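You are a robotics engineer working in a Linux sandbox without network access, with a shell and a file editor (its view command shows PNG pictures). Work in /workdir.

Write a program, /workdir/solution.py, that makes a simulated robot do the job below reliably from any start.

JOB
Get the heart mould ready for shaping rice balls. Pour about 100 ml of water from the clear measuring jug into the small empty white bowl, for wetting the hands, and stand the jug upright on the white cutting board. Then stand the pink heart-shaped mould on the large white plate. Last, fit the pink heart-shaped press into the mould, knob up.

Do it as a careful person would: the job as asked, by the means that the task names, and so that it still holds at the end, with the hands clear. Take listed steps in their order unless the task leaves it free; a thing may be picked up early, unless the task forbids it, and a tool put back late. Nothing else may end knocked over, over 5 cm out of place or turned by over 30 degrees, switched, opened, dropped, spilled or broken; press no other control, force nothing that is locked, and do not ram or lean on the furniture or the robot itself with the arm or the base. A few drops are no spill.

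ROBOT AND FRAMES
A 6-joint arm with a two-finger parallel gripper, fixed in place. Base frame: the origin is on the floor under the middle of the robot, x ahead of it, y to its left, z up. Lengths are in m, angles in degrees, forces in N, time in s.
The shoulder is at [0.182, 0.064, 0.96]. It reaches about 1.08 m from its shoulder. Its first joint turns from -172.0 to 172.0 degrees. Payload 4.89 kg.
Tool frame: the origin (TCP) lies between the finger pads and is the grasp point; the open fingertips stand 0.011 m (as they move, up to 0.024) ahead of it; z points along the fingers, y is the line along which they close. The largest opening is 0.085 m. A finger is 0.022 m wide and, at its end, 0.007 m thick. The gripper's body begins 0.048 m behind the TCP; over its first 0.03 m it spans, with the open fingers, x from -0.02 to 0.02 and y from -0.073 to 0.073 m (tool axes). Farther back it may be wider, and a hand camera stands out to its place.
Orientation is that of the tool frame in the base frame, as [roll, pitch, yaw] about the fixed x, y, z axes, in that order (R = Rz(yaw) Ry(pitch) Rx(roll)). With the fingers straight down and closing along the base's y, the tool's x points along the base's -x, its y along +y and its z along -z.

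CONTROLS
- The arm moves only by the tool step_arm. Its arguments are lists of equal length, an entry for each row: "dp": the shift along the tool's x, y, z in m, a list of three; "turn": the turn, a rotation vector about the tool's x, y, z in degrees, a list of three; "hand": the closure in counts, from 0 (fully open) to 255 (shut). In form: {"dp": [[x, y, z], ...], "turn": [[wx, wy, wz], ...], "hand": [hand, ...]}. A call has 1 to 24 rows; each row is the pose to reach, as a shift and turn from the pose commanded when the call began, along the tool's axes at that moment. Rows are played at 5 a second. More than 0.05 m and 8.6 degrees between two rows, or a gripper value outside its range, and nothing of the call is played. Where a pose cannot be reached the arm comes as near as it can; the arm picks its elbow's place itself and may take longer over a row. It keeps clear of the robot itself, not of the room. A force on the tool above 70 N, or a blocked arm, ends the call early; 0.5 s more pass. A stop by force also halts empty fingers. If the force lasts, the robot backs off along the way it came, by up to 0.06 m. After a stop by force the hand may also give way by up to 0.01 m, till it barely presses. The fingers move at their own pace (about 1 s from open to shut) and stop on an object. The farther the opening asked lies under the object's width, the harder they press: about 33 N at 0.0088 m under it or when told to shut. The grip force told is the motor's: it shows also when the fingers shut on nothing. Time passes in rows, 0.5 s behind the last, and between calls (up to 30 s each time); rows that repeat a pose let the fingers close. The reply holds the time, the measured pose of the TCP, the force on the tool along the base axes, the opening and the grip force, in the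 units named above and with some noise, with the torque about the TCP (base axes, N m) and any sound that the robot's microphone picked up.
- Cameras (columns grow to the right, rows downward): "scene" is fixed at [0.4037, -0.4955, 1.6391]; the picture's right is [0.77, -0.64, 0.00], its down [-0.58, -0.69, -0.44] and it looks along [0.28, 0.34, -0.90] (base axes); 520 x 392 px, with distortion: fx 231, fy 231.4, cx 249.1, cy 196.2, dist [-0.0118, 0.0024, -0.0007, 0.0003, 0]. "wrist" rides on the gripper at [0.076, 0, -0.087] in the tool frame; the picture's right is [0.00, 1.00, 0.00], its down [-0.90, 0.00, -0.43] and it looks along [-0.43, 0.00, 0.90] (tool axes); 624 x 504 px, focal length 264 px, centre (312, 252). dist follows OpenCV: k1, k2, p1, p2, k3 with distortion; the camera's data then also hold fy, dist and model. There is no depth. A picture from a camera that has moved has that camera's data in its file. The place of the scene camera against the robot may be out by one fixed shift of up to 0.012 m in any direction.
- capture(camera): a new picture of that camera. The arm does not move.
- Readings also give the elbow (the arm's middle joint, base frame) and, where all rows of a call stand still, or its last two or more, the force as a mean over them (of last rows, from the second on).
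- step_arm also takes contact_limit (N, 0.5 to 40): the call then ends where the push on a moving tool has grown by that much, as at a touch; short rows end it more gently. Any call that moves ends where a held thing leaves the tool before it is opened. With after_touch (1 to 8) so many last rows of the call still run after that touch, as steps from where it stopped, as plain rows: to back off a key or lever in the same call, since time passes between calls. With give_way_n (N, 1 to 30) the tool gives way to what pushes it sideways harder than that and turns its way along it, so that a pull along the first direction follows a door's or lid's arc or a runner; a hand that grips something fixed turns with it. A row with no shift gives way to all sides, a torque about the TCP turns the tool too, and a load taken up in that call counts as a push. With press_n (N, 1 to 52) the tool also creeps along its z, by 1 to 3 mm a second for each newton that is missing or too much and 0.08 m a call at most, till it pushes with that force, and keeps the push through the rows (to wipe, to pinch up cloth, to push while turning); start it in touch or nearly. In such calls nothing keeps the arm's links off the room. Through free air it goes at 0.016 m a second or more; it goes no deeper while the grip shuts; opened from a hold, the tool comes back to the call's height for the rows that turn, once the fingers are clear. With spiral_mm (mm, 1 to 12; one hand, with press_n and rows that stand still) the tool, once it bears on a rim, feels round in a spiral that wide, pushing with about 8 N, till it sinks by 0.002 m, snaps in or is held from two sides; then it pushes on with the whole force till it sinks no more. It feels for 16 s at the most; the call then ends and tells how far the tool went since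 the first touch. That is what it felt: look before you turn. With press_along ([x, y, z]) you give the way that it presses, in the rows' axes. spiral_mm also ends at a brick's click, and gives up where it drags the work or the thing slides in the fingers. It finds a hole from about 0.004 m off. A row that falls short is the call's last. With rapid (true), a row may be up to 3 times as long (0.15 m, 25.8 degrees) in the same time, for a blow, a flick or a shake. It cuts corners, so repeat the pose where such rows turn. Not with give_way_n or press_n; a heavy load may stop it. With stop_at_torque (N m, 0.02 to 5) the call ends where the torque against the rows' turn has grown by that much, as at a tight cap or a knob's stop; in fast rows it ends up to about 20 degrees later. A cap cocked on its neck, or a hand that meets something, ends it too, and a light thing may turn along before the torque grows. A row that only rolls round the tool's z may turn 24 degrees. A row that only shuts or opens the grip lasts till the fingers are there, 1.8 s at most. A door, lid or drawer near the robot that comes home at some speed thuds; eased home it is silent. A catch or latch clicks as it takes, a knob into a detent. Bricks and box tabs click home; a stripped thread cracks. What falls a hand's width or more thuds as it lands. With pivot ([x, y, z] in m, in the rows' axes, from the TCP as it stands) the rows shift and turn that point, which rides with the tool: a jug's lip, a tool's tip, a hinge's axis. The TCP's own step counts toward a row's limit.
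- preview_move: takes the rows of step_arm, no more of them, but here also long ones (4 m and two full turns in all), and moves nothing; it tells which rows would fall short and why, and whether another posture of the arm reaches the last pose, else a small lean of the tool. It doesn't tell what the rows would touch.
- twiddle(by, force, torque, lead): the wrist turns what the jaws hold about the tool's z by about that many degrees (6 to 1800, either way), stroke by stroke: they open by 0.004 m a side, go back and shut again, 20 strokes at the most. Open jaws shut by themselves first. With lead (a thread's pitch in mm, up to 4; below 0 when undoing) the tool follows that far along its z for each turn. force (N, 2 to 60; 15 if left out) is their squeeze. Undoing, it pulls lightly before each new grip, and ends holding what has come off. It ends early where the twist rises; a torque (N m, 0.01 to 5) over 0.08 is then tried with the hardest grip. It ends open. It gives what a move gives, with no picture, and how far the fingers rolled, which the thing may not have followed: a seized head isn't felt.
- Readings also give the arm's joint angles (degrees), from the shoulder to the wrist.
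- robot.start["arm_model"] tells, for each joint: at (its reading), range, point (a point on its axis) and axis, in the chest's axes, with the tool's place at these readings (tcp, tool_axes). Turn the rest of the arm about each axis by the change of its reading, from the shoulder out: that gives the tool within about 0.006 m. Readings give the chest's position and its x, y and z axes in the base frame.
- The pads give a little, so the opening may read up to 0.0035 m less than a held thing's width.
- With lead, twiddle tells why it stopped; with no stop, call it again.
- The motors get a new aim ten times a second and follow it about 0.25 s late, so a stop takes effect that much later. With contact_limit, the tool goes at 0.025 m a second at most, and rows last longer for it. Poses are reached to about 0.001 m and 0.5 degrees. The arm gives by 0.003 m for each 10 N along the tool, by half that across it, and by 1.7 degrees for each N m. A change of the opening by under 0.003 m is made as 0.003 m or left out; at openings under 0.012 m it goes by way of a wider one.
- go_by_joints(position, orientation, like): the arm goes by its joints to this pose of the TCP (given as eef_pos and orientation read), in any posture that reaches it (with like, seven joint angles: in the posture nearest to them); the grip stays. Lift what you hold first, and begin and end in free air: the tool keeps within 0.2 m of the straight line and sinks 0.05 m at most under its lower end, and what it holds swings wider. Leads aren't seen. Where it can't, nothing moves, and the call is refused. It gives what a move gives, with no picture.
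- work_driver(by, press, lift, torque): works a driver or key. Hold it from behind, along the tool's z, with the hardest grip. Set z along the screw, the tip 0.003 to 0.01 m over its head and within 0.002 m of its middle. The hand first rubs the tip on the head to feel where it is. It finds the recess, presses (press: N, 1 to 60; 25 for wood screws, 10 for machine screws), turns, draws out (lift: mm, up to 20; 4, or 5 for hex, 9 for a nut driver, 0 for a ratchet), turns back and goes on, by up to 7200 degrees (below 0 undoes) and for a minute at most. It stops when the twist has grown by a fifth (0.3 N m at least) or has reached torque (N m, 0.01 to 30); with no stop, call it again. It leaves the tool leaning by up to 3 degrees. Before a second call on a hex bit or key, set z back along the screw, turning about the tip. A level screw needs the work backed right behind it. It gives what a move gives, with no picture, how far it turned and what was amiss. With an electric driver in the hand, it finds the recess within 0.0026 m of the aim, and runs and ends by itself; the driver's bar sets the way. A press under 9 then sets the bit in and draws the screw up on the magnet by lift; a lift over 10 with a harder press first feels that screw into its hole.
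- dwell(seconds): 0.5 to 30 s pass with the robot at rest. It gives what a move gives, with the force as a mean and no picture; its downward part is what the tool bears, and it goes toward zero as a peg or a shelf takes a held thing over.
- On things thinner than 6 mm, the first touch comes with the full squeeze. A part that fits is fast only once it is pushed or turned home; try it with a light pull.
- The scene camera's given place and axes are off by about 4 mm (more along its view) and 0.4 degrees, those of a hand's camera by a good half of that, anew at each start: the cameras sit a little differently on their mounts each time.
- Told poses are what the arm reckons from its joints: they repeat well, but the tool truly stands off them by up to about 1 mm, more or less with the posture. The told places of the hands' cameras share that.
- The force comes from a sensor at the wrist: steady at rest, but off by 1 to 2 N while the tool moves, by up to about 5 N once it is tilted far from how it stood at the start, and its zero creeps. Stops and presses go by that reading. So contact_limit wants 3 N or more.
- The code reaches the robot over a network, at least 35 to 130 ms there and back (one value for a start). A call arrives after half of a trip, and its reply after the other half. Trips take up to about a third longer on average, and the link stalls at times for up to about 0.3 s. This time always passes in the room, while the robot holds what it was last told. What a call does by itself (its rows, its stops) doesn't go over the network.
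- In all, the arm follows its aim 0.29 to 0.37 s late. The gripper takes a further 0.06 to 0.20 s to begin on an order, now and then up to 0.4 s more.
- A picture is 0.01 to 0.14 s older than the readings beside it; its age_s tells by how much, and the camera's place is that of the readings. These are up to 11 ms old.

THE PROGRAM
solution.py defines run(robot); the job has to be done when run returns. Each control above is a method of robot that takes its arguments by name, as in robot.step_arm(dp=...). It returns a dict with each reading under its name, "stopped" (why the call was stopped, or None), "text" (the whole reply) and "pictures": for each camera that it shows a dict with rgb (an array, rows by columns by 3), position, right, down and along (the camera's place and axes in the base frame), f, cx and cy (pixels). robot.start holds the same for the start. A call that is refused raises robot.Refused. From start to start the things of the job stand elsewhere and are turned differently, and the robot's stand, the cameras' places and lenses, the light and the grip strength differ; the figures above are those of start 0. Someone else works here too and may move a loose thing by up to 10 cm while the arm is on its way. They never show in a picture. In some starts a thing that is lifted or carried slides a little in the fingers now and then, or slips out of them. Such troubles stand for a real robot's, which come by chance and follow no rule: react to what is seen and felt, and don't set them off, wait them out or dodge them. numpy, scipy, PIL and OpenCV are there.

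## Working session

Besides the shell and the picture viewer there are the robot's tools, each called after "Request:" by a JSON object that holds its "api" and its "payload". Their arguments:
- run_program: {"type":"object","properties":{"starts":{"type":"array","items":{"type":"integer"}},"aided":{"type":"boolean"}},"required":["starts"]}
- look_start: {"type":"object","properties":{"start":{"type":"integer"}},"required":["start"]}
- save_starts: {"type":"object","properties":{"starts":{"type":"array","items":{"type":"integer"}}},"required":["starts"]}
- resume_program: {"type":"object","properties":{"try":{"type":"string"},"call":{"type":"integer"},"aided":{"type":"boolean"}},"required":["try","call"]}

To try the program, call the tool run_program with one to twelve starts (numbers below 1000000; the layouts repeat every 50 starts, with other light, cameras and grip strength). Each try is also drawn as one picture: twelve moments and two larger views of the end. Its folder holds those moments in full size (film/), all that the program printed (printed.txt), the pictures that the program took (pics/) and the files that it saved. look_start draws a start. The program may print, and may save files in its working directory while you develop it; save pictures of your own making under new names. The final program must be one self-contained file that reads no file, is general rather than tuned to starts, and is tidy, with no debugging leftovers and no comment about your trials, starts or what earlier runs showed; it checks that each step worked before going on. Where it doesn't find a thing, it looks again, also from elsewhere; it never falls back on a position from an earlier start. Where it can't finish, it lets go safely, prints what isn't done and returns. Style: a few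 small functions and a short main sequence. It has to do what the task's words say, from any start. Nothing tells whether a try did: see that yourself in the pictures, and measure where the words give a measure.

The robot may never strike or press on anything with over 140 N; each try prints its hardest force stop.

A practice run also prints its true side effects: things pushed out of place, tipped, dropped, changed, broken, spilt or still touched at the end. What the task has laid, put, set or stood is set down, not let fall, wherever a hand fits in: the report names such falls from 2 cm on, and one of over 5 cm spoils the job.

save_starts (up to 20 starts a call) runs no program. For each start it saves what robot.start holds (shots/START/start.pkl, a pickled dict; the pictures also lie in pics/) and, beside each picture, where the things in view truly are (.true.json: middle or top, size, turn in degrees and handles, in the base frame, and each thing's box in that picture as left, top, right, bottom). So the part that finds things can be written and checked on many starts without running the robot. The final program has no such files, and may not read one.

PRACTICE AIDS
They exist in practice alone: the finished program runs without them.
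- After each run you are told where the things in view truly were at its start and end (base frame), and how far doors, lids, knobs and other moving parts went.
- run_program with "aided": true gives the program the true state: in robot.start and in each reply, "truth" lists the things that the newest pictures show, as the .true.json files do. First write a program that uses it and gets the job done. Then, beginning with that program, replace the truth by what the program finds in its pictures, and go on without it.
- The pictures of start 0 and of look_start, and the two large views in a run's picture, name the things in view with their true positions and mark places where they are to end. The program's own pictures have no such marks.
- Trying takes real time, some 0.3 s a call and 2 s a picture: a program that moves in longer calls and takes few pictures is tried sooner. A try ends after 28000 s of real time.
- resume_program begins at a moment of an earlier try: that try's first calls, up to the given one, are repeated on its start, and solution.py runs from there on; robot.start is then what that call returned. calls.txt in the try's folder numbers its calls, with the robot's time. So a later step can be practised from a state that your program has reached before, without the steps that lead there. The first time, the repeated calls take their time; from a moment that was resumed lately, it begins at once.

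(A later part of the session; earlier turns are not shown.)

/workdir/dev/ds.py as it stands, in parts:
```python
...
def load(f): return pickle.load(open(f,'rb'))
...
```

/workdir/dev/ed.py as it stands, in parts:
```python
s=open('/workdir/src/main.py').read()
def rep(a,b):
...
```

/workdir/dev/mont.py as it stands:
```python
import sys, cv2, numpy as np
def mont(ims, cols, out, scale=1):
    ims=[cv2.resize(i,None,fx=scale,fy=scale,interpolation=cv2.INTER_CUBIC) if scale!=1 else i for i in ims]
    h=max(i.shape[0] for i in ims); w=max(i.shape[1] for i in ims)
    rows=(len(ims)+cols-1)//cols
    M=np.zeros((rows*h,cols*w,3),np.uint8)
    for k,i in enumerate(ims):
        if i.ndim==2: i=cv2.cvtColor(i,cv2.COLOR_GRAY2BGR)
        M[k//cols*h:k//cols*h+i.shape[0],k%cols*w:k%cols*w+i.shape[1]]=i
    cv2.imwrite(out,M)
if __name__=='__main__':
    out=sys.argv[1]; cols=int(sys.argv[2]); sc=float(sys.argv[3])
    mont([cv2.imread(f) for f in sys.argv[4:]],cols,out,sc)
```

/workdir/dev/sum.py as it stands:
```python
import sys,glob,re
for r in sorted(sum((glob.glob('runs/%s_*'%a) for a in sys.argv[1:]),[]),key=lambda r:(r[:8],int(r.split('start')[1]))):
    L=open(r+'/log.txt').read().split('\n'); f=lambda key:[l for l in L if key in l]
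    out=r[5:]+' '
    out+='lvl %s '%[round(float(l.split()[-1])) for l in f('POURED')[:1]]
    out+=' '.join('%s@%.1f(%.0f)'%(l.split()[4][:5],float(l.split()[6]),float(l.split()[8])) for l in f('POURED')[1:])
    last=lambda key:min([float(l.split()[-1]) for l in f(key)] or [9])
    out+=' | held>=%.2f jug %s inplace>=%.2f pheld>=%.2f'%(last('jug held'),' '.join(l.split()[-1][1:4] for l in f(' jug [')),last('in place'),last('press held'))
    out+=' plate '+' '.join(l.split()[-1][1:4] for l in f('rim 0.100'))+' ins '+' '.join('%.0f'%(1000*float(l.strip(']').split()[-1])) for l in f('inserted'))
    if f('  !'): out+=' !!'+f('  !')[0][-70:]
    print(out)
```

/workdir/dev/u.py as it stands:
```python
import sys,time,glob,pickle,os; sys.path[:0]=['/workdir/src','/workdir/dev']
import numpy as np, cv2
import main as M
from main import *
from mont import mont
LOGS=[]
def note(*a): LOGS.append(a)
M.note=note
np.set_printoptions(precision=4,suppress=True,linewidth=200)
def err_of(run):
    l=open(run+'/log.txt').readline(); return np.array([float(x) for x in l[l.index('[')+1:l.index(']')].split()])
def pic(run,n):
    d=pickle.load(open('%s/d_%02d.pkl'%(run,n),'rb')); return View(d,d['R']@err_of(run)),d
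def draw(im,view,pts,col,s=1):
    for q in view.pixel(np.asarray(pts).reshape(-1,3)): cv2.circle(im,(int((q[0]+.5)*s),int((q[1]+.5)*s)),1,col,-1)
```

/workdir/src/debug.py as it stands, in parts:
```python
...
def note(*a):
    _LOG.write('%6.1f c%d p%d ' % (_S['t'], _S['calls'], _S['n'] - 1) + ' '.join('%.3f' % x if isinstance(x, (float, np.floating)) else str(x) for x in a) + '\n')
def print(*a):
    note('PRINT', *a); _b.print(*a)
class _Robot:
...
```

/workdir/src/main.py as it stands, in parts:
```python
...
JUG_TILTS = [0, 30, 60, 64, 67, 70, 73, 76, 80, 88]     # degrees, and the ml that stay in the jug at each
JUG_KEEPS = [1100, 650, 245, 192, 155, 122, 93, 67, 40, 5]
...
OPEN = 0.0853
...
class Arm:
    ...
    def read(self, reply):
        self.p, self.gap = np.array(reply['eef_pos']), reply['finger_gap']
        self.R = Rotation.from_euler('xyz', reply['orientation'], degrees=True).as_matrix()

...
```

```bash
cd /workdir && ls shots | sort -n | tr '\n' ' '; cat > src/inject.py <<'E'


# ---- development only: open the fingers on purpose to practise the recovery
_ARM = []
_Arm0 = Arm
class Arm(_Arm0):
    def __init__(s, robot): _Arm0.__init__(s, robot); _ARM.append(s)
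_step0 = _Robot.step_arm
_I = dict(done=0)
def _step(s, **k):
    arm = _ARM[0] if _ARM else None
    plan = min(_PLAN, key=lambda q: np.linalg.norm(np.array(q[0]) - s.start['eef_pos']))
    _, thing, kind, value = plan
    if arm and arm.held and arm.thing == thing and not _I['done']:
        P = arm.p + np.array(k['dp']) @ arm.R.T
        hit = {'y': P[:, 1] < value, 'z': (P[:, 2] < value) & (P[:, 1] < -0.15), 'up': P[:, 2] > value,
               'look': np.full(len(P), abs(np.array(k['dp'])[-1, 2]) > 0.005 and arm.p[1] < -0.12 and np.linalg.norm(k['dp'][-1]) < 0.15)}[kind]
        if hit.any():
            _I['done'] = 1; n = min(int(hit.argmax()), 20)
            idx = np.minimum(np.arange(n + 3), len(P) - 1 if kind in 'y up' else n)
            note('INJECT', kind, P[n])
            wide = round(255 * (1 - (arm.gap + 0.016) / OPEN))
            _step0(s, dp=[k['dp'][i] for i in idx], turn=[k['turn'][i] for i in idx], hand=[255] * n + [wide] * 3)
            r = _step0(s, dp=[[0, 0, 0]] * 2, turn=[[0, 0, 0]] * 2, hand=[255] * 2)
            return r
    return _step0(s, **k)
_Robot.step_arm = _step
E
cat > build.py <<'E'
import sys,re,pickle
s=open('src/main.py').read()
if len(sys.argv)>1 and sys.argv[1]=='final':
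    s=re.sub(r'(?m)^ *note\(.*\n','',s)
else:
    s+=open('src/debug.py').read()
    if len(sys.argv)>1:
        plan=[]
        for a in sys.argv[1:]:
            n,thing,kind,value=a.split(':')
            plan.append((list(pickle.load(open('shots/%s/start.pkl'%n,'rb'))['eef_pos']),thing,kind,float(value)))
        s+='\n_PLAN = %r\n'%plan+open('src/inject.py').read()
open('solution.py','w').write(s); compile(s,'solution.py','exec'); print(len(s.split('\n')),'lines')
E
python build.py
```

```text
0 1 2 3 4 5 6 7 8 9 10 11 12 13 14 15 16 17 18 19 20 21 22 23 24 25 26 27 28 29 1014 lines
```

Request:
{"api": "run_program", "payload": {"starts": [1,18,28,15,17,19,21,22,23,24,25,29], "aided": true}}

```text
start 1: the program ran to its end; ended at 172 s after 93 calls; force stops 0; side effects: none; picture: runs/020_start1/film.png
truly, at the start (base frame, m): measuring jug middle [0.563, -0.303, 0.972], turned -145.0 degrees; small rice bowl middle [0.583, -0.082, 0.93], turned -160.0 degrees; board top [0.815, 0.03, 0.911], turned -89.0 degrees; heart rice mould middle [0.575, 0.073, 0.918], turned -77.0 degrees; serving plate top [0.795, -0.335, 0.906], turned -90.0 degrees; heart rice press middle [0.558, 0.368, 0.928], turned 71.0 degrees; heart mould top [0.576, 0.073, 0.9], turned -77.0 degrees
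truly, at the end (base frame, m): measuring jug middle [0.821, 0.015, 0.983], turned -60.0 degrees; small rice bowl middle [0.583, -0.082, 0.93], turned -160.0 degrees; heart rice mould middle [0.794, -0.338, 0.924], turned -72.0 degrees; serving plate top [0.795, -0.335, 0.906], turned -90.0 degrees; heart rice press middle [0.793, -0.339, 0.934], turned -71.0 degrees; heart mould top [0.795, -0.338, 0.906], turned -72.0 degrees; serving plate middle [0.795, -0.335, 0.91], turned -90.0 degrees; lunch box catch middle [0.973, -0.371, 0.944], turned to 0.0 degrees (shut 0.0, open 100.0); dip dish middle [0.93, -0.245, 0.913], turned -90.0 degrees; lunch box lid middle [1.047, -0.365, 0.967], turned to -0.0 degrees (shut 0.0, open 105.0); lunch box middle [1.05, -0.365, 0.921], turned -86.0 degrees; right unit drawer middle [0.627, -0.25, 0.78], slid to 0.0 (shut 0.0, open 0.475); nori strip middle [1.048, -0.185, 0.905], its own corners [[1.0, -0.169, 0.904], [1.0, -0.202, 0.904], [1.095, -0.202, 0.904], [1.095, -0.169, 0.904]], 100% lying open
truly, parts that move: lunch box catch turns from 0 (shut) to 100 (open) degrees: 0 at the start, 0 to 0 on the way, 0 at the end; right unit drawer slides from 0 (shut) to 475 (open) mm: 0 at the start, 0 to 0 on the way, 0 at the end; lunch box lid turns from 0 (shut) to 105 (open) degrees: -0 at the start, -0 to -0 on the way, -0 at the end
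Done, with about 96 ml in the bowl.

start 18: the program ran to its end; ended at 260 s after 140 calls; force stops 0; side effects: none; picture: runs/020_start18/film.png
truly, at the start (base frame, m): measuring jug middle [0.506, -0.269, 0.972], turned 138.0 degrees; small rice bowl middle [0.508, -0.04, 0.93], turned -170.0 degrees; board top [0.815, 0.08, 0.911], turned -89.0 degrees; heart rice mould middle [0.509, 0.111, 0.918], turned 81.0 degrees; serving plate top [0.823, -0.355, 0.906], turned 91.0 degrees; heart rice press middle [0.594, 0.474, 0.928], turned -151.0 degrees; heart mould top [0.508, 0.111, 0.9], turned 81.0 degrees; white board middle [0.815, 0.08, 0.905], turned -89.0 degrees
truly, at the end (base frame, m): measuring jug middle [0.823, 0.066, 0.983], turned -60.0 degrees; small rice bowl middle [0.508, -0.04, 0.93], turned -170.0 degrees; heart rice mould middle [0.825, -0.352, 0.924], turned 22.0 degrees; serving plate top [0.823, -0.355, 0.906], turned 91.0 degrees; heart rice press middle [0.825, -0.352, 0.934], turned 22.0 degrees; heart mould top [0.825, -0.351, 0.906], turned 22.0 degrees; serving plate middle [0.823, -0.355, 0.91], turned 91.0 degrees; lunch box catch middle [0.973, -0.321, 0.944], turned to 0.0 degrees (shut 0.0, open 100.0); lunch box lid middle [1.047, -0.315, 0.967], turned to -0.0 degrees (shut 0.0, open 105.0); dip dish middle [0.93, -0.195, 0.913], turned -90.0 degrees; lunch box middle [1.05, -0.315, 0.921], turned -86.0 degrees; right unit drawer middle [0.627, -0.2, 0.78], slid to 0.0 (shut 0.0, open 0.475)
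truly, parts that move: right unit drawer slides from 0 (shut) to 475 (open) mm: 0 at the start, 0 to 0 on the way, 0 at the end; lunch box catch turns from 0 (shut) to 100 (open) degrees: 0 at the start, 0 to 0 on the way, 0 at the end; lunch box lid turns from 0 (shut) to 105 (open) degrees: -0 at the start, -0 to -0 on the way, -0 at the end
pour_water: the jug has slid too far in the fingers
pour_water: the jug has slid too far in the fingers
Done, with about 110 ml in the bowl.

start 28: the program ran to its end; ended at 194 s after 106 calls; force stops 0; side effects: none; picture: runs/020_start28/film.png
truly, at the start (base frame, m): measuring jug middle [0.552, -0.249, 0.972], turned -179.0 degrees; small rice bowl middle [0.616, 0.001, 0.93], turned 102.0 degrees; board top [0.865, 0.03, 0.911], turned -88.0 degrees; heart rice mould middle [0.478, 0.143, 0.918], turned -89.0 degrees; serving plate top [0.793, -0.364, 0.906], turned -6.0 degrees; heart rice press middle [0.531, 0.425, 0.928], turned -139.0 degrees; heart mould top [0.479, 0.143, 0.9], turned -89.0 degrees
truly, at the end (base frame, m): measuring jug middle [0.874, 0.018, 0.983], turned -61.0 degrees; small rice bowl middle [0.616, 0.001, 0.93], turned 102.0 degrees; heart rice mould middle [0.793, -0.369, 0.924], turned -159.0 degrees; serving plate top [0.793, -0.364, 0.906], turned -6.0 degrees; heart rice press middle [0.793, -0.371, 0.934], turned -159.0 degrees; heart mould top [0.793, -0.37, 0.906], turned -159.0 degrees; serving plate middle [0.793, -0.364, 0.91], turned -6.0 degrees; lunch box catch middle [1.023, -0.37, 0.944], turned to 0.0 degrees (shut 0.0, open 100.0); dip dish middle [0.98, -0.245, 0.913], turned -90.0 degrees; lunch box lid middle [1.097, -0.365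, 0.967], turned to -0.0 degrees (shut 0.0, open 105.0); right unit drawer middle [0.677, -0.25, 0.78], slid to 0.0 (shut 0.0, open 0.475); lunch box middle [1.1, -0.365, 0.921], turned -86.0 degrees
truly, parts that move: right unit drawer slides from 0 (shut) to 475 (open) mm: 0 at the start, 0 to 0 on the way, 0 at the end; right middle cupboard door turns from 0 (shut) to 108 (open) degrees: 0 at the start, 0 to 0 on the way, 0 at the end; lunch box catch turns from 0 (shut) to 100 (open) degrees: 0 at the start, 0 to 0 on the way, 0 at the end; lunch box lid turns from 0 (shut) to 105 (open) degrees: -0 at the start, -0 to -0 on the way, -0 at the end
stand_mould: what was held slipped
Done, with about 101 ml in the bowl.

start 15: the program ran to its end; ended at 179 s after 92 calls; force stops 0; side effects: none; picture: runs/020_start15/film.png
truly, at the start (base frame, m): measuring jug middle [0.539, -0.258, 0.972], turned 40.0 degrees; small rice bowl middle [0.489, 0.083, 0.93], turned -118.0 degrees; board top [0.802, 0.109, 0.911], turned 87.0 degrees; heart rice mould middle [0.501, 0.252, 0.918], turned 51.0 degrees; serving plate top [0.795, -0.235, 0.906], turned -90.0 degrees; heart rice press middle [0.514, 0.414, 0.928], turned 111.0 degrees; heart mould top [0.5, 0.253, 0.9], turned 51.0 degrees
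truly, at the end (base frame, m): measuring jug middle [0.81, 0.097, 0.983], turned -60.0 degrees; small rice bowl middle [0.489, 0.083, 0.93], turned -118.0 degrees; board top [0.802, 0.109, 0.911], turned 87.0 degrees; heart rice mould middle [0.795, -0.237, 0.924], turned 29.0 degrees; serving plate top [0.795, -0.235, 0.906], turned -90.0 degrees; heart rice press middle [0.794, -0.237, 0.934], turned 30.0 degrees; heart mould top [0.795, -0.236, 0.906], turned 29.0 degrees; serving plate middle [0.795, -0.235, 0.91], turned -90.0 degrees; lunch box catch middle [0.973, -0.27, 0.944], turned to 0.0 degrees (shut 0.0, open 100.0); dip dish middle [0.93, -0.145, 0.913], turned -90.0 degrees; lunch box lid middle [1.047, -0.265, 0.967], turned to -0.0 degrees (shut 0.0, open 105.0); lunch box middle [1.05, -0.265, 0.921], turned -86.0 degrees; right unit drawer middle [0.627, -0.15, 0.78], slid to 0.0 (shut 0.0, open 0.475); nori strip middle [1.048, -0.085, 0.905], its own corners [[1.0, -0.069, 0.904], [1.0, -0.101, 0.904], [1.095, -0.101, 0.904], [1.095, -0.069, 0.904]], 100% lying open; nori strip middle [1.05, -0.035, 0.905], its own corners [[1.004, -0.014, 0.904], [1.001, -0.047, 0.904], [1.096, -0.056, 0.904], [1.099, -0.023, 0.904]], 100% lying open; nori tray middle [1.05, -0.035, 0.906], turned -93.0 degrees
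truly, parts that move: right unit drawer slides from 0 (shut) to 475 (open) mm: 0 at the start, 0 to 0 on the way, 0 at the end; lunch box catch turns from 0 (shut) to 100 (open) degrees: 0 at the start, 0 to 0 on the way, 0 at the end; right middle cupboard door turns from 0 (shut) to 108 (open) degrees: 0 at the start, 0 to 0 on the way, 0 at the end; lunch box lid turns from 0 (shut) to 105 (open) degrees: -0 at the start, -0 to -0 on the way, -0 at the end
Done, with about 103 ml in the bowl.

start 17: the program ran to its end; ended at 176 s after 103 calls; force stops 0; side effects: none; picture: runs/020_start17/film.png
truly, at the start (base frame, m): measuring jug middle [0.525, -0.316, 0.972], turned -113.0 degrees; small rice bowl middle [0.511, -0.009, 0.93], turned 57.0 degrees; board top [0.815, 0.13, 0.911], turned -89.0 degrees; heart rice mould middle [0.61, 0.138, 0.918], turned 170.0 degrees; serving plate top [0.823, -0.312, 0.906], turned -4.0 degrees; heart rice press middle [0.441, 0.145, 0.928], turned 57.0 degrees; heart mould top [0.61, 0.137, 0.9], turned 170.0 degrees
truly, at the end (base frame, m): measuring jug middle [0.824, 0.117, 0.983], turned -61.0 degrees; small rice bowl middle [0.511, -0.009, 0.93], turned 57.0 degrees; heart rice mould middle [0.823, -0.311, 0.924], turned 111.0 degrees; heart rice press middle [0.822, -0.312, 0.934], turned 111.0 degrees; serving plate middle [0.823, -0.312, 0.91], turned -4.0 degrees; lunch box lid middle [1.047, -0.265, 0.967], turned to -0.0 degrees (shut 0.0, open 105.0); dip dish middle [0.93, -0.145, 0.913], turned -90.0 degrees; lunch box middle [1.05, -0.265, 0.921], turned -86.0 degrees; right unit drawer middle [0.627, -0.15, 0.78], slid to 0.0 (shut 0.0, open 0.475)
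truly, parts that move: right unit drawer slides from 0 (shut) to 475 (open) mm: 0 at the start, 0 to 0 on the way, 0 at the end; lunch box catch turns from 0 (shut) to 100 (open) degrees: 0 at the start, 0 to 0 on the way, 0 at the end; lunch box lid turns from 0 (shut) to 105 (open) degrees: -0 at the start, -0 to -0 on the way, -0 at the end
stand_mould: it has moved, or something is in the way
Done, with about 105 ml in the bowl.

start 19: the program ran to its end; ended at 190 s after 94 calls; force stops 0; side effects: none; picture: runs/020_start19/film.png
truly, at the start (base frame, m): measuring jug middle [0.534, -0.294, 0.972], turned 48.0 degrees; small rice bowl middle [0.562, 0.053, 0.93], turned 59.0 degrees; board top [0.865, 0.13, 0.911], turned -89.0 degrees; heart rice mould middle [0.484, 0.306, 0.918], turned 146.0 degrees; serving plate top [0.811, -0.288, 0.906], turned -103.0 degrees; heart rice press middle [0.577, 0.468, 0.928], turned 17.0 degrees; heart mould top [0.483, 0.305, 0.9], turned 146.0 degrees
truly, at the end (base frame, m): measuring jug middle [0.872, 0.115, 0.983], turned -60.0 degrees; small rice bowl middle [0.562, 0.053, 0.93], turned 59.0 degrees; heart rice mould middle [0.812, -0.286, 0.924], turned 112.0 degrees; serving plate top [0.811, -0.288, 0.906], turned -103.0 degrees; heart rice press middle [0.811, -0.286, 0.934], turned 112.0 degrees; heart mould top [0.811, -0.286, 0.906], turned 112.0 degrees; serving plate middle [0.811, -0.288, 0.91], turned -103.0 degrees; lunch box catch middle [1.023, -0.271, 0.944], turned to 0.0 degrees (shut 0.0, open 100.0); dip dish middle [0.98, -0.145, 0.913], turned -90.0 degrees; lunch box lid middle [1.097, -0.265, 0.967], turned to -0.0 degrees (shut 0.0, open 105.0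); lunch box middle [1.1, -0.265, 0.921], turned -86.0 degrees; right unit drawer middle [0.677, -0.15, 0.78], slid to 0.0 (shut 0.0, open 0.475)
truly, parts that move: right unit drawer slides from 0 (shut) to 475 (open) mm: 0 at the start, 0 to 0 on the way, 0 at the end; right middle cupboard door turns from 0 (shut) to 108 (open) degrees: 0 at the start, 0 to 0 on the way, 0 at the end; lunch box catch turns from 0 (shut) to 100 (open) degrees: 0 at the start, 0 to 0 on the way, 0 at the end; lunch box lid turns from 0 (shut) to 105 (open) degrees: -0 at the start, -0 to -0 on the way, -0 at the end
Done, with about 104 ml in the bowl.

start 21: the program ran to its end; ended at 202 s after 110 calls; force stops 0; side effects: none; picture: runs/020_start21/film.png
truly, at the start (base frame, m): measuring jug middle [0.49, -0.24, 0.972], turned 76.0 degrees; small rice bowl middle [0.488, -0.024, 0.93], turned -64.0 degrees; board top [0.786, 0.144, 0.911], turned -88.0 degrees; heart rice mould middle [0.576, 0.301, 0.918], turned -135.0 degrees; serving plate top [0.746, -0.249, 0.906], turned 165.0 degrees; heart rice press middle [0.448, 0.324, 0.928], turned 156.0 degrees; heart mould top [0.577, 0.3, 0.9], turned -135.0 degrees
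truly, at the end (base frame, m): measuring jug middle [0.794, 0.128, 0.983], turned -61.0 degrees; small rice bowl middle [0.488, -0.024, 0.93], turned -64.0 degrees; board top [0.786, 0.144, 0.911], turned -88.0 degrees; heart rice mould middle [0.747, -0.252, 0.924], turned -153.0 degrees; serving plate top [0.746, -0.249, 0.906], turned 165.0 degrees; heart rice press middle [0.748, -0.253, 0.934], turned -152.0 degrees; heart mould top [0.748, -0.253, 0.906], turned -153.0 degrees; serving plate middle [0.746, -0.249, 0.91], turned 165.0 degrees; lunch box catch middle [0.973, -0.27, 0.944], turned to 0.0 degrees (shut 0.0, open 100.0); dip dish middle [0.93, -0.145, 0.913], turned -90.0 degrees; lunch box lid middle [1.047, -0.265, 0.967], turned to -0.0 degrees (shut 0.0, open 105.0); lunch box middle [1.05, -0.265, 0.921], turned -86.0 degrees; nori strip middle [1.048, -0.085, 0.905], its own corners [[1.0, -0.069, 0.904], [1.0, -0.101, 0.904], [1.095, -0.101, 0.904], [1.095, -0.069, 0.904]], 100% lying open; nori strip middle [1.05, -0.035, 0.905], its own corners [[1.004, -0.014, 0.904], [1.001, -0.047, 0.904], [1.096, -0.056, 0.904], [1.099, -0.023, 0.904]], 100% lying open; nori tray middle [1.05, -0.035, 0.906], turned -93.0 degrees; right unit drawer middle [0.627, -0.15, 0.78], slid to 0.0 (shut 0.0, open 0.475)
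truly, parts that move: right unit drawer slides from 0 (shut) to 475 (open) mm: 0 at the start, 0 to 0 on the way, 0 at the end; lunch box catch turns from 0 (shut) to 100 (open) degrees: 0 at the start, 0 to 0 on the way, 0 at the end; lunch box lid turns from 0 (shut) to 105 (open) degrees: -0 at the start, -0 to -0 on the way, -0 at the end
fit_press: what was held slipped
Done, with about 105 ml in the bowl.

start 22: the program ran to its end; ended at 226 s after 121 calls; force stops 0; side effects: none; picture: runs/020_start22/film.png
truly, at the start (base frame, m): measuring jug middle [0.487, -0.264, 0.972], turned 65.0 degrees; small rice bowl middle [0.485, 0.015, 0.93], turned -58.0 degrees; board top [0.815, 0.08, 0.911], turned -89.0 degrees; heart rice mould middle [0.554, 0.185, 0.918], turned -120.0 degrees; serving plate top [0.747, -0.332, 0.906], turned -116.0 degrees; heart rice press middle [0.562, 0.378, 0.928], turned 175.0 degrees; heart mould top [0.555, 0.185, 0.9], turned -120.0 degrees
truly, at the end (base frame, m): measuring jug middle [0.825, 0.064, 0.983], turned -60.0 degrees; small rice bowl middle [0.485, 0.015, 0.93], turned -58.0 degrees; board top [0.815, 0.08, 0.911], turned -89.0 degrees; heart rice mould middle [0.751, -0.335, 0.924], turned -159.0 degrees; heart rice press middle [0.752, -0.335, 0.934], turned -159.0 degrees; serving plate middle [0.747, -0.332, 0.91], turned -116.0 degrees; lunch box lid middle [1.047, -0.315, 0.967], turned to -0.0 degrees (shut 0.0, open 105.0); right unit drawer middle [0.627, -0.2, 0.78], slid to 0.0 (shut 0.0, open 0.475); lunch box middle [1.05, -0.315, 0.921], turned -86.0 degrees
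truly, parts that move: right unit drawer slides from 0 (shut) to 475 (open) mm: 0 at the start, 0 to 0 on the way, 0 at the end; right middle cupboard door turns from 0 (shut) to 108 (open) degrees: 0 at the start, 0 to 0 on the way, 0 at the end; lunch box catch turns from 0 (shut) to 100 (open) degrees: 0 at the start, 0 to 0 on the way, 0 at the end; lunch box lid turns from 0 (shut) to 105 (open) degrees: -0 at the start, -0 to -0 on the way, -0 at the end
fit_press: it has moved, or something is in the way
Done, with about 103 ml in the bowl.

start 23: the program ran to its end; ended at 179 s after 103 calls; force stops 0; side effects: none; picture: runs/020_start23/film.png
truly, at the start (base frame, m): measuring jug middle [0.535, -0.173, 0.972], turned -105.0 degrees; small rice bowl middle [0.446, 0.021, 0.93], turned -10.0 degrees; board top [0.815, 0.08, 0.911], turned -89.0 degrees; heart rice mould middle [0.578, 0.183, 0.918], turned 124.0 degrees; serving plate top [0.758, -0.293, 0.906], turned -174.0 degrees; heart rice press middle [0.462, 0.408, 0.928], turned 130.0 degrees; heart mould top [0.577, 0.183, 0.9], turned 124.0 degrees
truly, at the end (base frame, m): measuring jug middle [0.823, 0.064, 0.983], turned -60.0 degrees; heart rice mould middle [0.759, -0.294, 0.924], turned 110.0 degrees; serving plate top [0.758, -0.293, 0.906], turned -174.0 degrees; heart rice press middle [0.759, -0.293, 0.934], turned 111.0 degrees; heart mould top [0.758, -0.294, 0.906], turned 110.0 degrees; serving plate middle [0.758, -0.293, 0.91], turned -174.0 degrees; lunch box catch middle [0.973, -0.321, 0.944], turned to 0.0 degrees (shut 0.0, open 100.0); dip dish middle [0.93, -0.195, 0.913], turned -90.0 degrees; lunch box lid middle [1.047,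 -0.315, 0.967], turned to -0.0 degrees (shut 0.0, open 105.0); lunch box middle [1.05, -0.315, 0.921], turned -86.0 degrees; right unit drawer middle [0.627, -0.2, 0.78], slid to 0.0 (shut 0.0, open 0.475); nori strip middle [1.048, -0.135, 0.905], its own corners [[1.0, -0.119, 0.904], [1.0, -0.152, 0.904], [1.095, -0.152, 0.904], [1.095, -0.119, 0.904]], 100% lying open; nori tray middle [1.05, -0.085, 0.906], turned -93.0 degrees
truly, parts that move: right unit drawer slides from 0 (shut) to 475 (open) mm: 0 at the start, 0 to 0 on the way, 0 at the end; right middle cupboard door turns from 0 (shut) to 108 (open) degrees: 0 at the start, 0 to 0 on the way, 0 at the end; lunch box catch turns from 0 (shut) to 100 (open) degrees: 0 at the start, 0 to 0 on the way, 0 at the end; lunch box lid turns from 0 (shut) to 105 (open) degrees: -0 at the start, -0 to -0 on the way, -0 at the end
stand_mould: it has moved, or something is in the way
Done, with about 106 ml in the bowl.

start 24: the program ran to its end; ended at 168 s after 92 calls; force stops 0; side effects: none; picture: runs/020_start24/film.png
truly, at the start (base frame, m): measuring jug middle [0.548, -0.241, 0.972], turned -54.0 degrees; small rice bowl middle [0.536, 0.019, 0.93], turned -153.0 degrees; board top [0.865, 0.13, 0.911], turned -89.0 degrees; heart rice mould middle [0.668, 0.217, 0.918], turned -13.0 degrees; serving plate top [0.774, -0.243, 0.906], turned 2.0 degrees; heart rice press middle [0.615, 0.431, 0.928], turned 143.0 degrees; heart mould top [0.668, 0.218, 0.9], turned -13.0 degrees; serving plate middle [0.774, -0.243, 0.91], turned 2.0 degrees
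truly, at the end (base frame, m): measuring jug middle [0.874, 0.115, 0.983], turned -60.0 degrees; small rice bowl middle [0.536, 0.019, 0.93], turned -153.0 degrees; board top [0.865, 0.13, 0.911], turned -89.0 degrees; heart rice mould middle [0.776, -0.245, 0.924], turned -66.0 degrees; serving plate top [0.774, -0.243, 0.906], turned 2.0 degrees; heart rice press middle [0.776, -0.246, 0.934], turned -66.0 degrees; heart mould top [0.777, -0.245, 0.906], turned -66.0 degrees; serving plate middle [0.774, -0.243, 0.91], turned 2.0 degrees; lunch box catch middle [1.023, -0.271, 0.944], turned to 0.0 degrees (shut 0.0, open 100.0); dip dish middle [0.98, -0.145, 0.913], turned -90.0 degrees; lunch box lid middle [1.097, -0.265, 0.967], turned to -0.0 degrees (shut 0.0, open 105.0); lunch box middle [1.1, -0.265, 0.921], turned -86.0 degrees; right unit drawer middle [0.677, -0.15, 0.78], slid to 0.0 (shut 0.0, open 0.475); nori strip middle [1.098, -0.085, 0.905], its own corners [[1.05, -0.069, 0.904], [1.05, -0.102, 0.904], [1.145, -0.102, 0.904], [1.145, -0.069, 0.904]], 100% lying open
truly, parts that move: right unit drawer slides from 0 (shut) to 475 (open) mm: 0 at the start, 0 to 0 on the way, 0 at the end; lunch box catch turns from 0 (shut) to 100 (open) degrees: 0 at the start, 0 to 0 on the way, 0 at the end; lunch box lid turns from 0 (shut) to 105 (open) degrees: -0 at the start, -0 to -0 on the way, -0 at the end
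Done, with about 103 ml in the bowl.

start 25: the program ran to its end; ended at 190 s after 104 calls; force stops 0; side effects: none; picture: runs/020_start25/film.png
truly, at the start (base frame, m): measuring jug middle [0.464, -0.259, 0.972], turned 10.0 degrees; small rice bowl middle [0.511, -0.09, 0.93], turned -163.0 degrees; board top [0.815, 0.08, 0.911], turned -89.0 degrees; heart rice mould middle [0.511, 0.159, 0.918], turned -49.0 degrees; serving plate top [0.766, -0.333, 0.906], turned 97.0 degrees; heart rice press middle [0.469, 0.284, 0.928], turned -176.0 degrees; heart mould top [0.512, 0.16, 0.9], turned -49.0 degrees; triangle rice press middle [0.737, 0.36, 0.928], turned -90.0 degrees
truly, at the end (base frame, m): measuring jug middle [0.824, 0.065, 0.983], turned -60.0 degrees; small rice bowl middle [0.511, -0.09, 0.93], turned -163.0 degrees; heart rice mould middle [0.767, -0.339, 0.924], turned -73.0 degrees; serving plate top [0.766, -0.333, 0.906], turned 97.0 degrees; heart rice press middle [0.766, -0.339, 0.934], turned -72.0 degrees; heart mould top [0.768, -0.338, 0.906], turned -73.0 degrees; serving plate middle [0.766, -0.333, 0.91], turned 97.0 degrees; lunch box lid middle [1.047, -0.315, 0.967], turned to -0.0 degrees (shut 0.0, open 105.0); lunch box middle [1.05, -0.315, 0.921], turned -86.0 degrees; right unit drawer middle [0.627, -0.2, 0.78], slid to 0.0 (shut 0.0, open 0.475)
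truly, parts that move: right unit drawer slides from 0 (shut) to 475 (open) mm: 0 at the start, 0 to 0 on the way, 0 at the end; right middle cupboard door turns from 0 (shut) to 108 (open) degrees: 0 at the start, 0 to 0 on the way, 0 at the end; lunch box catch turns from 0 (shut) to 100 (open) degrees: 0 at the start, 0 to 0 on the way, 0 at the end; lunch box lid turns from 0 (shut) to 105 (open) degrees: -0 at the start, -0 to -0 on the way, -0 at the end
stand_mould: it has moved, or something is in the way
Done, with about 101 ml in the bowl.

start 29: the program ran to its end; ended at 179 s after 92 calls; force stops 0; side effects: none; picture: runs/020_start29/film.png
truly, at the start (base frame, m): measuring jug middle [0.464, -0.298, 0.972], turned -54.0 degrees; small rice bowl middle [0.476, -0.03, 0.93], turned 107.0 degrees; board top [0.769, 0.057, 0.911], turned 93.0 degrees; heart rice mould middle [0.464, 0.153, 0.918], turned -115.0 degrees; serving plate top [0.764, -0.287, 0.906], turned -77.0 degrees; heart rice press middle [0.451, 0.346, 0.928], turned 135.0 degrees; heart mould top [0.465, 0.153, 0.9], turned -115.0 degrees; white board middle [0.769, 0.057, 0.905], turned 93.0 degrees
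truly, at the end (base frame, m): measuring jug middle [0.778, 0.045, 0.983], turned -61.0 degrees; small rice bowl middle [0.476, -0.03, 0.93], turned 107.0 degrees; heart rice mould middle [0.766, -0.289, 0.924], turned -155.0 degrees; serving plate top [0.764, -0.287, 0.906], turned -77.0 degrees; heart rice press middle [0.767, -0.288, 0.934], turned -156.0 degrees; heart mould top [0.766, -0.289, 0.906], turned -155.0 degrees; serving plate middle [0.764, -0.287, 0.91], turned -77.0 degrees; lunch box catch middle [0.973, -0.32, 0.944], turned to 0.0 degrees (shut 0.0, open 100.0); dip dish middle [0.93, -0.195, 0.913], turned -90.0 degrees; lunch box lid middle [1.047, -0.315, 0.967], turned to -0.0 degrees (shut 0.0, open 105.0); lunch box middle [1.05, -0.315, 0.921], turned -86.0 degrees; nori strip middle [1.048, -0.135, 0.905], its own corners [[1.0, -0.119, 0.904], [1.0, -0.151, 0.904], [1.095, -0.151, 0.904], [1.095, -0.119, 0.904]], 100% lying open; right unit drawer middle [0.627, -0.2, 0.78], slid to 0.0 (shut 0.0, open 0.475); nori strip middle [1.05, -0.085, 0.905], its own corners [[1.004, -0.064, 0.904], [1.001, -0.097, 0.904], [1.096, -0.106, 0.904], [1.099, -0.073, 0.904]], 100% lying open; nori tray middle [1.05, -0.085, 0.906], turned -93.0 degrees
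truly, parts that move: right unit drawer slides from 0 (shut) to 475 (open) mm: 0 at the start, 0 to 0 on the way, 0 at the end; right middle cupboard door turns from 0 (shut) to 108 (open) degrees: 0 at the start, 0 to 0 on the way, 0 at the end; lunch box catch turns from 0 (shut) to 100 (open) degrees: 0 at the start, 0 to 0 on the way, 0 at the end; lunch box lid turns from 0 (shut) to 105 (open) degrees: -0 at the start, -0 to -0 on the way, -0 at the end
Done, with about 104 ml in the bowl.
```

```bash
cd /workdir && python dev/sum.py 020 | cut -c1-260; sed -n '/STEP pour_water/,/STEP stand_mould/p' runs/020_start18/log.txt | grep -v "true tilt\|rim" | cut -c1-150; echo; sed -n '/STEP fit_press/,$p' runs/020_start21/log.txt | cut -c1-170; echo;  sed -n '/STEP stand_mould/,/STEP fit_press/p' runs/020_start28/log.txt | cut -c1-170
```

```text
020_start1 lvl [203] 47.05@67.2(200) 95.80@72.2(197) | held>=0.41 jug .71 .55 .20 .43 inplace>=0.59 pheld>=0.75 plate .94 .35 .98 .98 .74 ins -0
020_start15 lvl [202] 56.89@67.2(209) 103.4@71.2(214) | held>=0.36 jug .66 .55 .20 .46 inplace>=0.86 pheld>=0.67 plate .96 .34 .98 .97 .80 ins 1
020_start17 lvl [177] 53.52@69.5(181) 104.5@74.3(186) | held>=0.41 jug .58 .44 .20 .34 inplace>=-0.09 pheld>=0.83 plate .86 .30 .94 .92 .70 ins -0
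020_start18 lvl [237] 0@0.0(237) 0@0.0(237) 0@64.4(187) 53.71@68.6(191) 109.9@73.1(202) | held>=0.22 jug .69 .56 .19 .65 .53 .20 .66 .53 .20 .43 inplace>=0.86 pheld>=0.95 plate .91 .35 .96 .97 .70 ins 1
020_start19 lvl [194] 59.23@68.0(203) 103.6@71.9(208) | held>=0.36 jug .51 .46 .19 .32 inplace>=0.72 pheld>=0.69 plate .92 .37 .97 .97 .73 ins -1
020_start21 lvl [238] 37.29@64.3(225) 104.8@69.6(231) | held>=0.31 jug .59 .52 .19 .43 inplace>=0.75 pheld>=0.73 plate .97 .36 .98 .97 .96 .70 ins -1
020_start22 lvl [258] 0@62.8(208) 52.27@66.7(211) 102.6@71.1(214) | held>=0.47 jug .66 .55 .20 .40 inplace>=-0.03 pheld>=0.70 plate .98 .37 .98 .98 .98 .77 ins 1
020_start23 lvl [172] 62.24@70.0(184) 106.4@73.9(192) | held>=0.42 jug .71 .50 .19 .36 inplace>=-0.01 pheld>=0.74 plate .96 .36 .98 .98 .73 ins 1
020_start24 lvl [216] 50.39@66.1(216) 102.8@70.5(220) | held>=0.47 jug .45 .42 .20 .34 inplace>=0.91 pheld>=0.85 plate .93 .34 .97 .97 .73 ins -0
020_start25 lvl [218] 29.94@66.0(198) 100.9@72.4(200) | held>=0.42 jug .56 .46 .20 .40 inplace>=0.10 pheld>=0.86 plate .95 .39 .97 .95 .75 ins 1
020_start28 lvl [213] 49.09@66.3(212) 100.5@70.9(214) | held>=0.34 jug .61 .46 .19 .37 inplace>=0.85 pheld>=0.78 plate .97 .33 .97 .97 .77 ins -1
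020_start29 lvl [198] 50.07@67.6(198) 103.5@72.4(203) | held>=0.50 jug .52 .42 .20 .34 inplace>=0.77 pheld>=0.69 plate .95 .34 .95 .95 .76 ins 1
   8.6 c6 p2 STEP pour_water
  18.8 c8 p3 spot [ 0.5184 -0.279 ] 0.734
  18.8 c8 p3 jug [  0.5178  -0.2789 138.83  ] 0.696
  26.0 c11 p4 jug [  0.5159  -0.2791 138.6294] 0.564
  30.0 c13 p5 jug [  0.515   -0.2788 137.4144] 0.194
  32.3 c14 p5 gap 0.004
  34.9 c15 p5 level [ 0.5181 -0.2789  0.0367  0.0493] 0.323
  39.2 c17 p6 jug held [ 0.2566  0.4497 -1.1395  0.0221  0.0134 30.334 ] 0.241
  39.2 c17 p6 POURED 0 tilt 0 water 237.188
  39.2 c17 p6 PRINT pour_water: the jug has slid too far in the fingers
  50.3 c22 p6   stopped stopped in row 12: the force on the tool changed b [0.4675, -0.2561, 1.0444] [0.5, -0.2, -2.1] 0.003
  50.3 c22 p6 set down [ 0.0008 -0.0003  0.0101]
  53.6 c24 p6 STEP pour_water
  56.7 c26 p7 spot [ 0.5213 -0.2796] 0.725
  56.7 c26 p7 jug [  0.5202  -0.2794 190.    ] 0.656
  62.5 c29 p8 jug [   0.5185   -0.28   -169.9568] 0.532
  66.5 c31 p9 jug [   0.517    -0.2806 -172.0698] 0.202
  68.7 c32 p9 gap 0.004
  73.4 c35 p10 jug held [ 0.1616  0.3409 -1.2783  0.0048  0.0322 34.3604] 0.220
  73.4 c35 p10 POURED 0 tilt 0 water 237.188
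  73.4 c35 p10 PRINT pour_water: the jug has slid too far in the fingers
  85.1 c40 p10   stopped stopped in row 14: the force on the tool changed b [0.4666, -0.256, 1.0373] [-0.2, -0.4, -2.5] 0.004
  85.1 c40 p10 set down [ 0.0002 -0.0002 -0.001 ]
  88.6 c42 p10 STEP pour_water
  91.7 c44 p11 spot [ 0.5197 -0.2788] 0.723
  91.7 c44 p11 jug [  0.5187  -0.2787 188.2719] 0.662
  97.7 c47 p12 jug [   0.5167   -0.2794 -171.591 ] 0.536
 101.8 c49 p13 jug [   0.5177   -0.279  -170.9209] 0.201
 104.2 c50 p13 gap 0.004
 108.9 c53 p14 jug held [ 0.2273 -0.1036 -0.0675  0.0178 -0.0053  6.4826] 0.404
 108.9 c53 p14 POURED 0 tilt 0 water 237.188
 114.5 c56 p15 jug held [ 0.3365 -0.082   0.1061 -0.0289  0.0312  6.8843] 0.593
 118.5 c58 p16 jug held [-0.1969  2.4295  0.2836 -0.5297 -0.1305 10.5976] 0.608
 120.2 c60 p17 jug held [-0.2024  2.4061  0.3102 -0.5101 -0.1096 10.5686] 0.594
 128.4 c64 p18 jug held [-0.1623  2.4476  0.2765 -0.1969 -0.1612 10.163 ] 0.434
 128.4 c66 p20 bowl water [ 0.5092 -0.0398  0.0475] 0.103
 128.4 c66 p20 POURED 0 tilt 64.390 water 187.188
 134.9 c69 p21 jug held [-0.1597  2.4487  0.2541 -0.5023 -0.0965 10.8393] 0.619
 139.0 c71 p22 jug held [-0.1595  2.4528  0.1289 -0.4944 -0.185  10.6546] 0.572
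 140.6 c73 p23 jug held [-0.1532  2.41    0.1229 -0.4664 -0.1835 10.5139] 0.568
 148.6 c77 p24 jug held [ 0.1995  0.3171  0.0347 -0.0195  0.0281 15.518 ] 0.342
 148.6 c79 p26 bowl water [ 0.5079 -0.0408  0.0219] 0.878
 148.6 c79 p26 POURED 53.713 tilt 68.619 water 190.901
 155.0 c82 p27 jug held [ 0.1623  0.2696 -0.0746 -0.0868 -0.0058 15.6864] 0.532
 159.0 c84 p28 jug held [ 0.1159  0.2202  0.0274 -0.0362  0.0255 15.6156] 0.473
 160.6 c86 p29 jug held [ 0.1246  0.2174  0.1175 -0.0934  0.0449 15.8197] 0.466
 168.6 c90 p30 jug held [ 0.2305  0.3729 -0.0697 -0.0536  0.008  15.6643] 0.346
 168.6 c92 p32 bowl water [ 0.5077 -0.0405  0.0314] 0.767
 168.6 c92 p32 POURED 109.956 tilt 73.127 water 201.857
 168.6 c92 p32 STEP stand_jug
 173.8 c94 p33 board [ 0.8155  0.0798 91.4513] 1.000
 179.4 c96 p33   stopped stopped in row 15: the force on the tool changed b [0.8121, 0.0234, 1.0303] [0.9, -0.6, -0.9] 0.003
 179.4 c96 p33 set down [ 0.0003 -0.0004 -0.0003]
 184.0 c100 p34 jug [  0.8159   0.0798 -58.2024] 0.432
 184.0 c100 p34 STEP stand_mould

 129.7 c70 p25 STEP fit_press
 131.3 c72 p26 best [ 0.7467 -0.2528  0.906 ] -152.703 1.000
 131.3 c72 p26 mould floor 0.014
 131.3 c72 p26 rim 0.100 [ 0.7441 -0.249 ] 0.975
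 136.2 c74 p27 best [0.449  0.3243 0.9   ] 155.870 0.999
 142.2 c77 p28 in place 0.903
 145.1 c79 p29 in place 0.754
 147.2 c80 p29 gap 0.027
 148.7 c81 p29 route [ 0.6405  0.0174  0.8    -0.1208] 0.024 1
 150.4 c82 p29   stopped stopped in row 6: the held thing left the tool; th [0.5249, 0.2024, 0.999] [0.2, -0.6, -0.2] 0.000
 150.4 c82 p29 PRINT fit_press: what was held slipped
 155.4 c85 p29 STEP fit_press
 160.6 c88 p30 best [ 0.7467 -0.2527  0.906 ] -152.578 1.000
 160.6 c88 p30 mould floor 0.013
 160.6 c88 p30 rim 0.100 [ 0.7438 -0.2489] 0.967
 164.6 c90 p31 best [0.5027 0.2657 0.9   ] 123.751 0.996
 166.4 c92 p32 best [0.5027 0.2659 0.9   ] 123.562 0.999
 173.0 c95 p33 in place 0.938
 175.9 c97 p34 in place 0.791
 178.0 c98 p34 gap 0.027
 179.5 c99 p34 route [ 0.6368  0.0211  0.8    -0.1184] 0.025 1
 186.2 c102 p35 press held [-0.5281 -0.4035  1.6828 -0.9273  0.0629  1.1637] 0.735
 186.2 c102 p35 best [ 0.7466 -0.2523  0.906 ] -152.784 1.000
 186.2 c102 p35 rim 0.100 [ 0.745  -0.2492] 0.704
 195.6 c105 p35   stopped stopped in row 13: the force on the tool changed b [0.7459, -0.2521, 0.9675] [-0.2, -0.5, 0.2] 0.027
 195.6 c105 p35 inserted [ 0.0001 -0.0002 -0.0007]
 201.5 c110 p36 best [ 0.7463 -0.2526  0.906 ] -152.509 1.000
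 201.5 c110 p36 mould floor 0.219
 201.5 c110 p36 knob [ 0.0008 -0.0013] 1.261
 201.5 c110 p36 PRINT Done, with about 105 ml in the bowl.

  90.9 c51 p20 STEP stand_mould
  95.6 c54 p21 best [0.4777 0.1421 0.9   ] -88.275 1.000
 100.3 c57 p22 in place 0.981
 103.2 c59 p23 in place 1.000
 105.3 c60 p23 gap 0.003
 106.8 c61 p23   stopped stopped in row 5: the held thing left the tool; th [0.4628, 0.122, 0.9752] [0.2, -0.1, -0.3] 0.000
 106.8 c61 p23 PRINT stand_mould: what was held slipped
 111.7 c64 p23 STEP stand_mould
 116.1 c67 p24 best [0.4771 0.1418 0.9   ] -90.519 1.000
 120.0 c70 p25 in place 0.967
 122.9 c72 p26 in place 0.999
 125.1 c73 p26 gap 0.003
 126.8 c74 p26 route [ 0.4753 -0.033   0.5016 -0.0879] 0.081 0
 132.1 c76 p27 rim 0.100 [ 0.7926 -0.3638] 0.332
 137.0 c78 p27   stopped stopped in row 14: the force on the tool changed b [0.8054, -0.3454, 0.937] [0.0, 0.3, 0.8] 0.003
 137.0 c78 p27 set down [-0.0002 -0.0004  0.001 ]
 145.2 c83 p28 best [ 0.7932 -0.3691  0.906 ] -159.170 1.000
 145.2 c83 p28 rim 0.100 [ 0.7928 -0.366 ] 0.974
 145.2 c83 p28 STEP fit_press
```

```bash
cd /workdir && cat > dev/t4.py <<'E'
from u import *
import re
rows=[]
for run in sorted(glob.glob('runs/01[89]_start*')+glob.glob('runs/020_start*')):
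    P=[(float(m[1]),float(m[2])) for m in re.finditer(r'POURED ([\d.]+) tilt ([\d.]+)',open(run+'/log.txt').read()) if float(m[1])>20]
    for a,b in zip(P,P[1:]):
        if b[1]-a[1]>2.4: rows.append((a[1],b[1],b[0]-a[0],np.interp(a[1],JUG_TILTS,JUG_KEEPS)-np.interp(b[1],JUG_TILTS,JUG_KEEPS)))
rows=np.array(rows); rows=rows[np.argsort(rows[:,0])]
print(np.c_[rows,rows[:,2]-rows[:,3]].round(1)); print((rows[:,2]-rows[:,3]).mean(),(rows[:,2]-rows[:,3]).std())
E
python dev/t4.py
```

```text
[[ 64.3  69.6  67.5  61.7   5.8]
 [ 65.2  69.   42.7  44.2  -1.6]
 [ 65.3  69.6  54.8  49.    5.8]
 [ 65.7  70.9  61.2  57.7   3.5]
 [ 66.   72.4  71.   69.1   1.9]
 [ 66.1  70.5  52.4  48.6   3.8]
 [ 66.3  69.7  34.8  38.5  -3.7]
 [ 66.3  70.9  51.5  49.9   1.6]
 [ 66.7  71.1  50.4  46.7   3.6]
 [ 66.8  72.2  58.6  56.7   1.9]
 [ 67.   71.8  54.2  50.2   4. ]
 [ 67.   70.4  40.9  36.5   4.4]
 [ 67.2  72.2  48.8  51.9  -3.2]
 [ 67.2  71.2  46.6  42.1   4.5]
 [ 67.4  72.6  52.5  53.7  -1.2]
 [ 67.4  78.8 117.2 102.8  14.4]
 [ 67.6  72.4  53.5  48.9   4.6]
 [ 67.7  72.1  34.8  46.4 -11.6]
 [ 68.   71.9  44.5  39.8   4.7]
 [ 68.4  73.2  54.2  48.6   5.6]
 [ 68.4  73.3  55.5  48.9   6.6]
 [ 68.6  73.1  56.2  45.3  11. ]
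 [ 68.8  72.6  26.5  38.5 -12. ]
 [ 68.8  73.7  50.   48.2   1.8]
 [ 69.5  74.3  51.   45.5   5.5]
 [ 70.   73.9  44.2  36.8   7.5]]
2.659525641025625 5.646367997711629
```

```bash
cd /workdir && sed -i 's/^JUG_KEEPS = .*/JUG_KEEPS = [1100, 650, 245, 192, 155, 121, 89, 61, 32, 5]/' src/main.py && python build.py 0:press:y:0.15 2:press:y:0.0 3:press:y:-0.1 4:press:y:-0.2 5:press:look:0 6:press:z:1.02 7:press:look:0 10:mould:y:-0.15
```

```text
1043 lines
```

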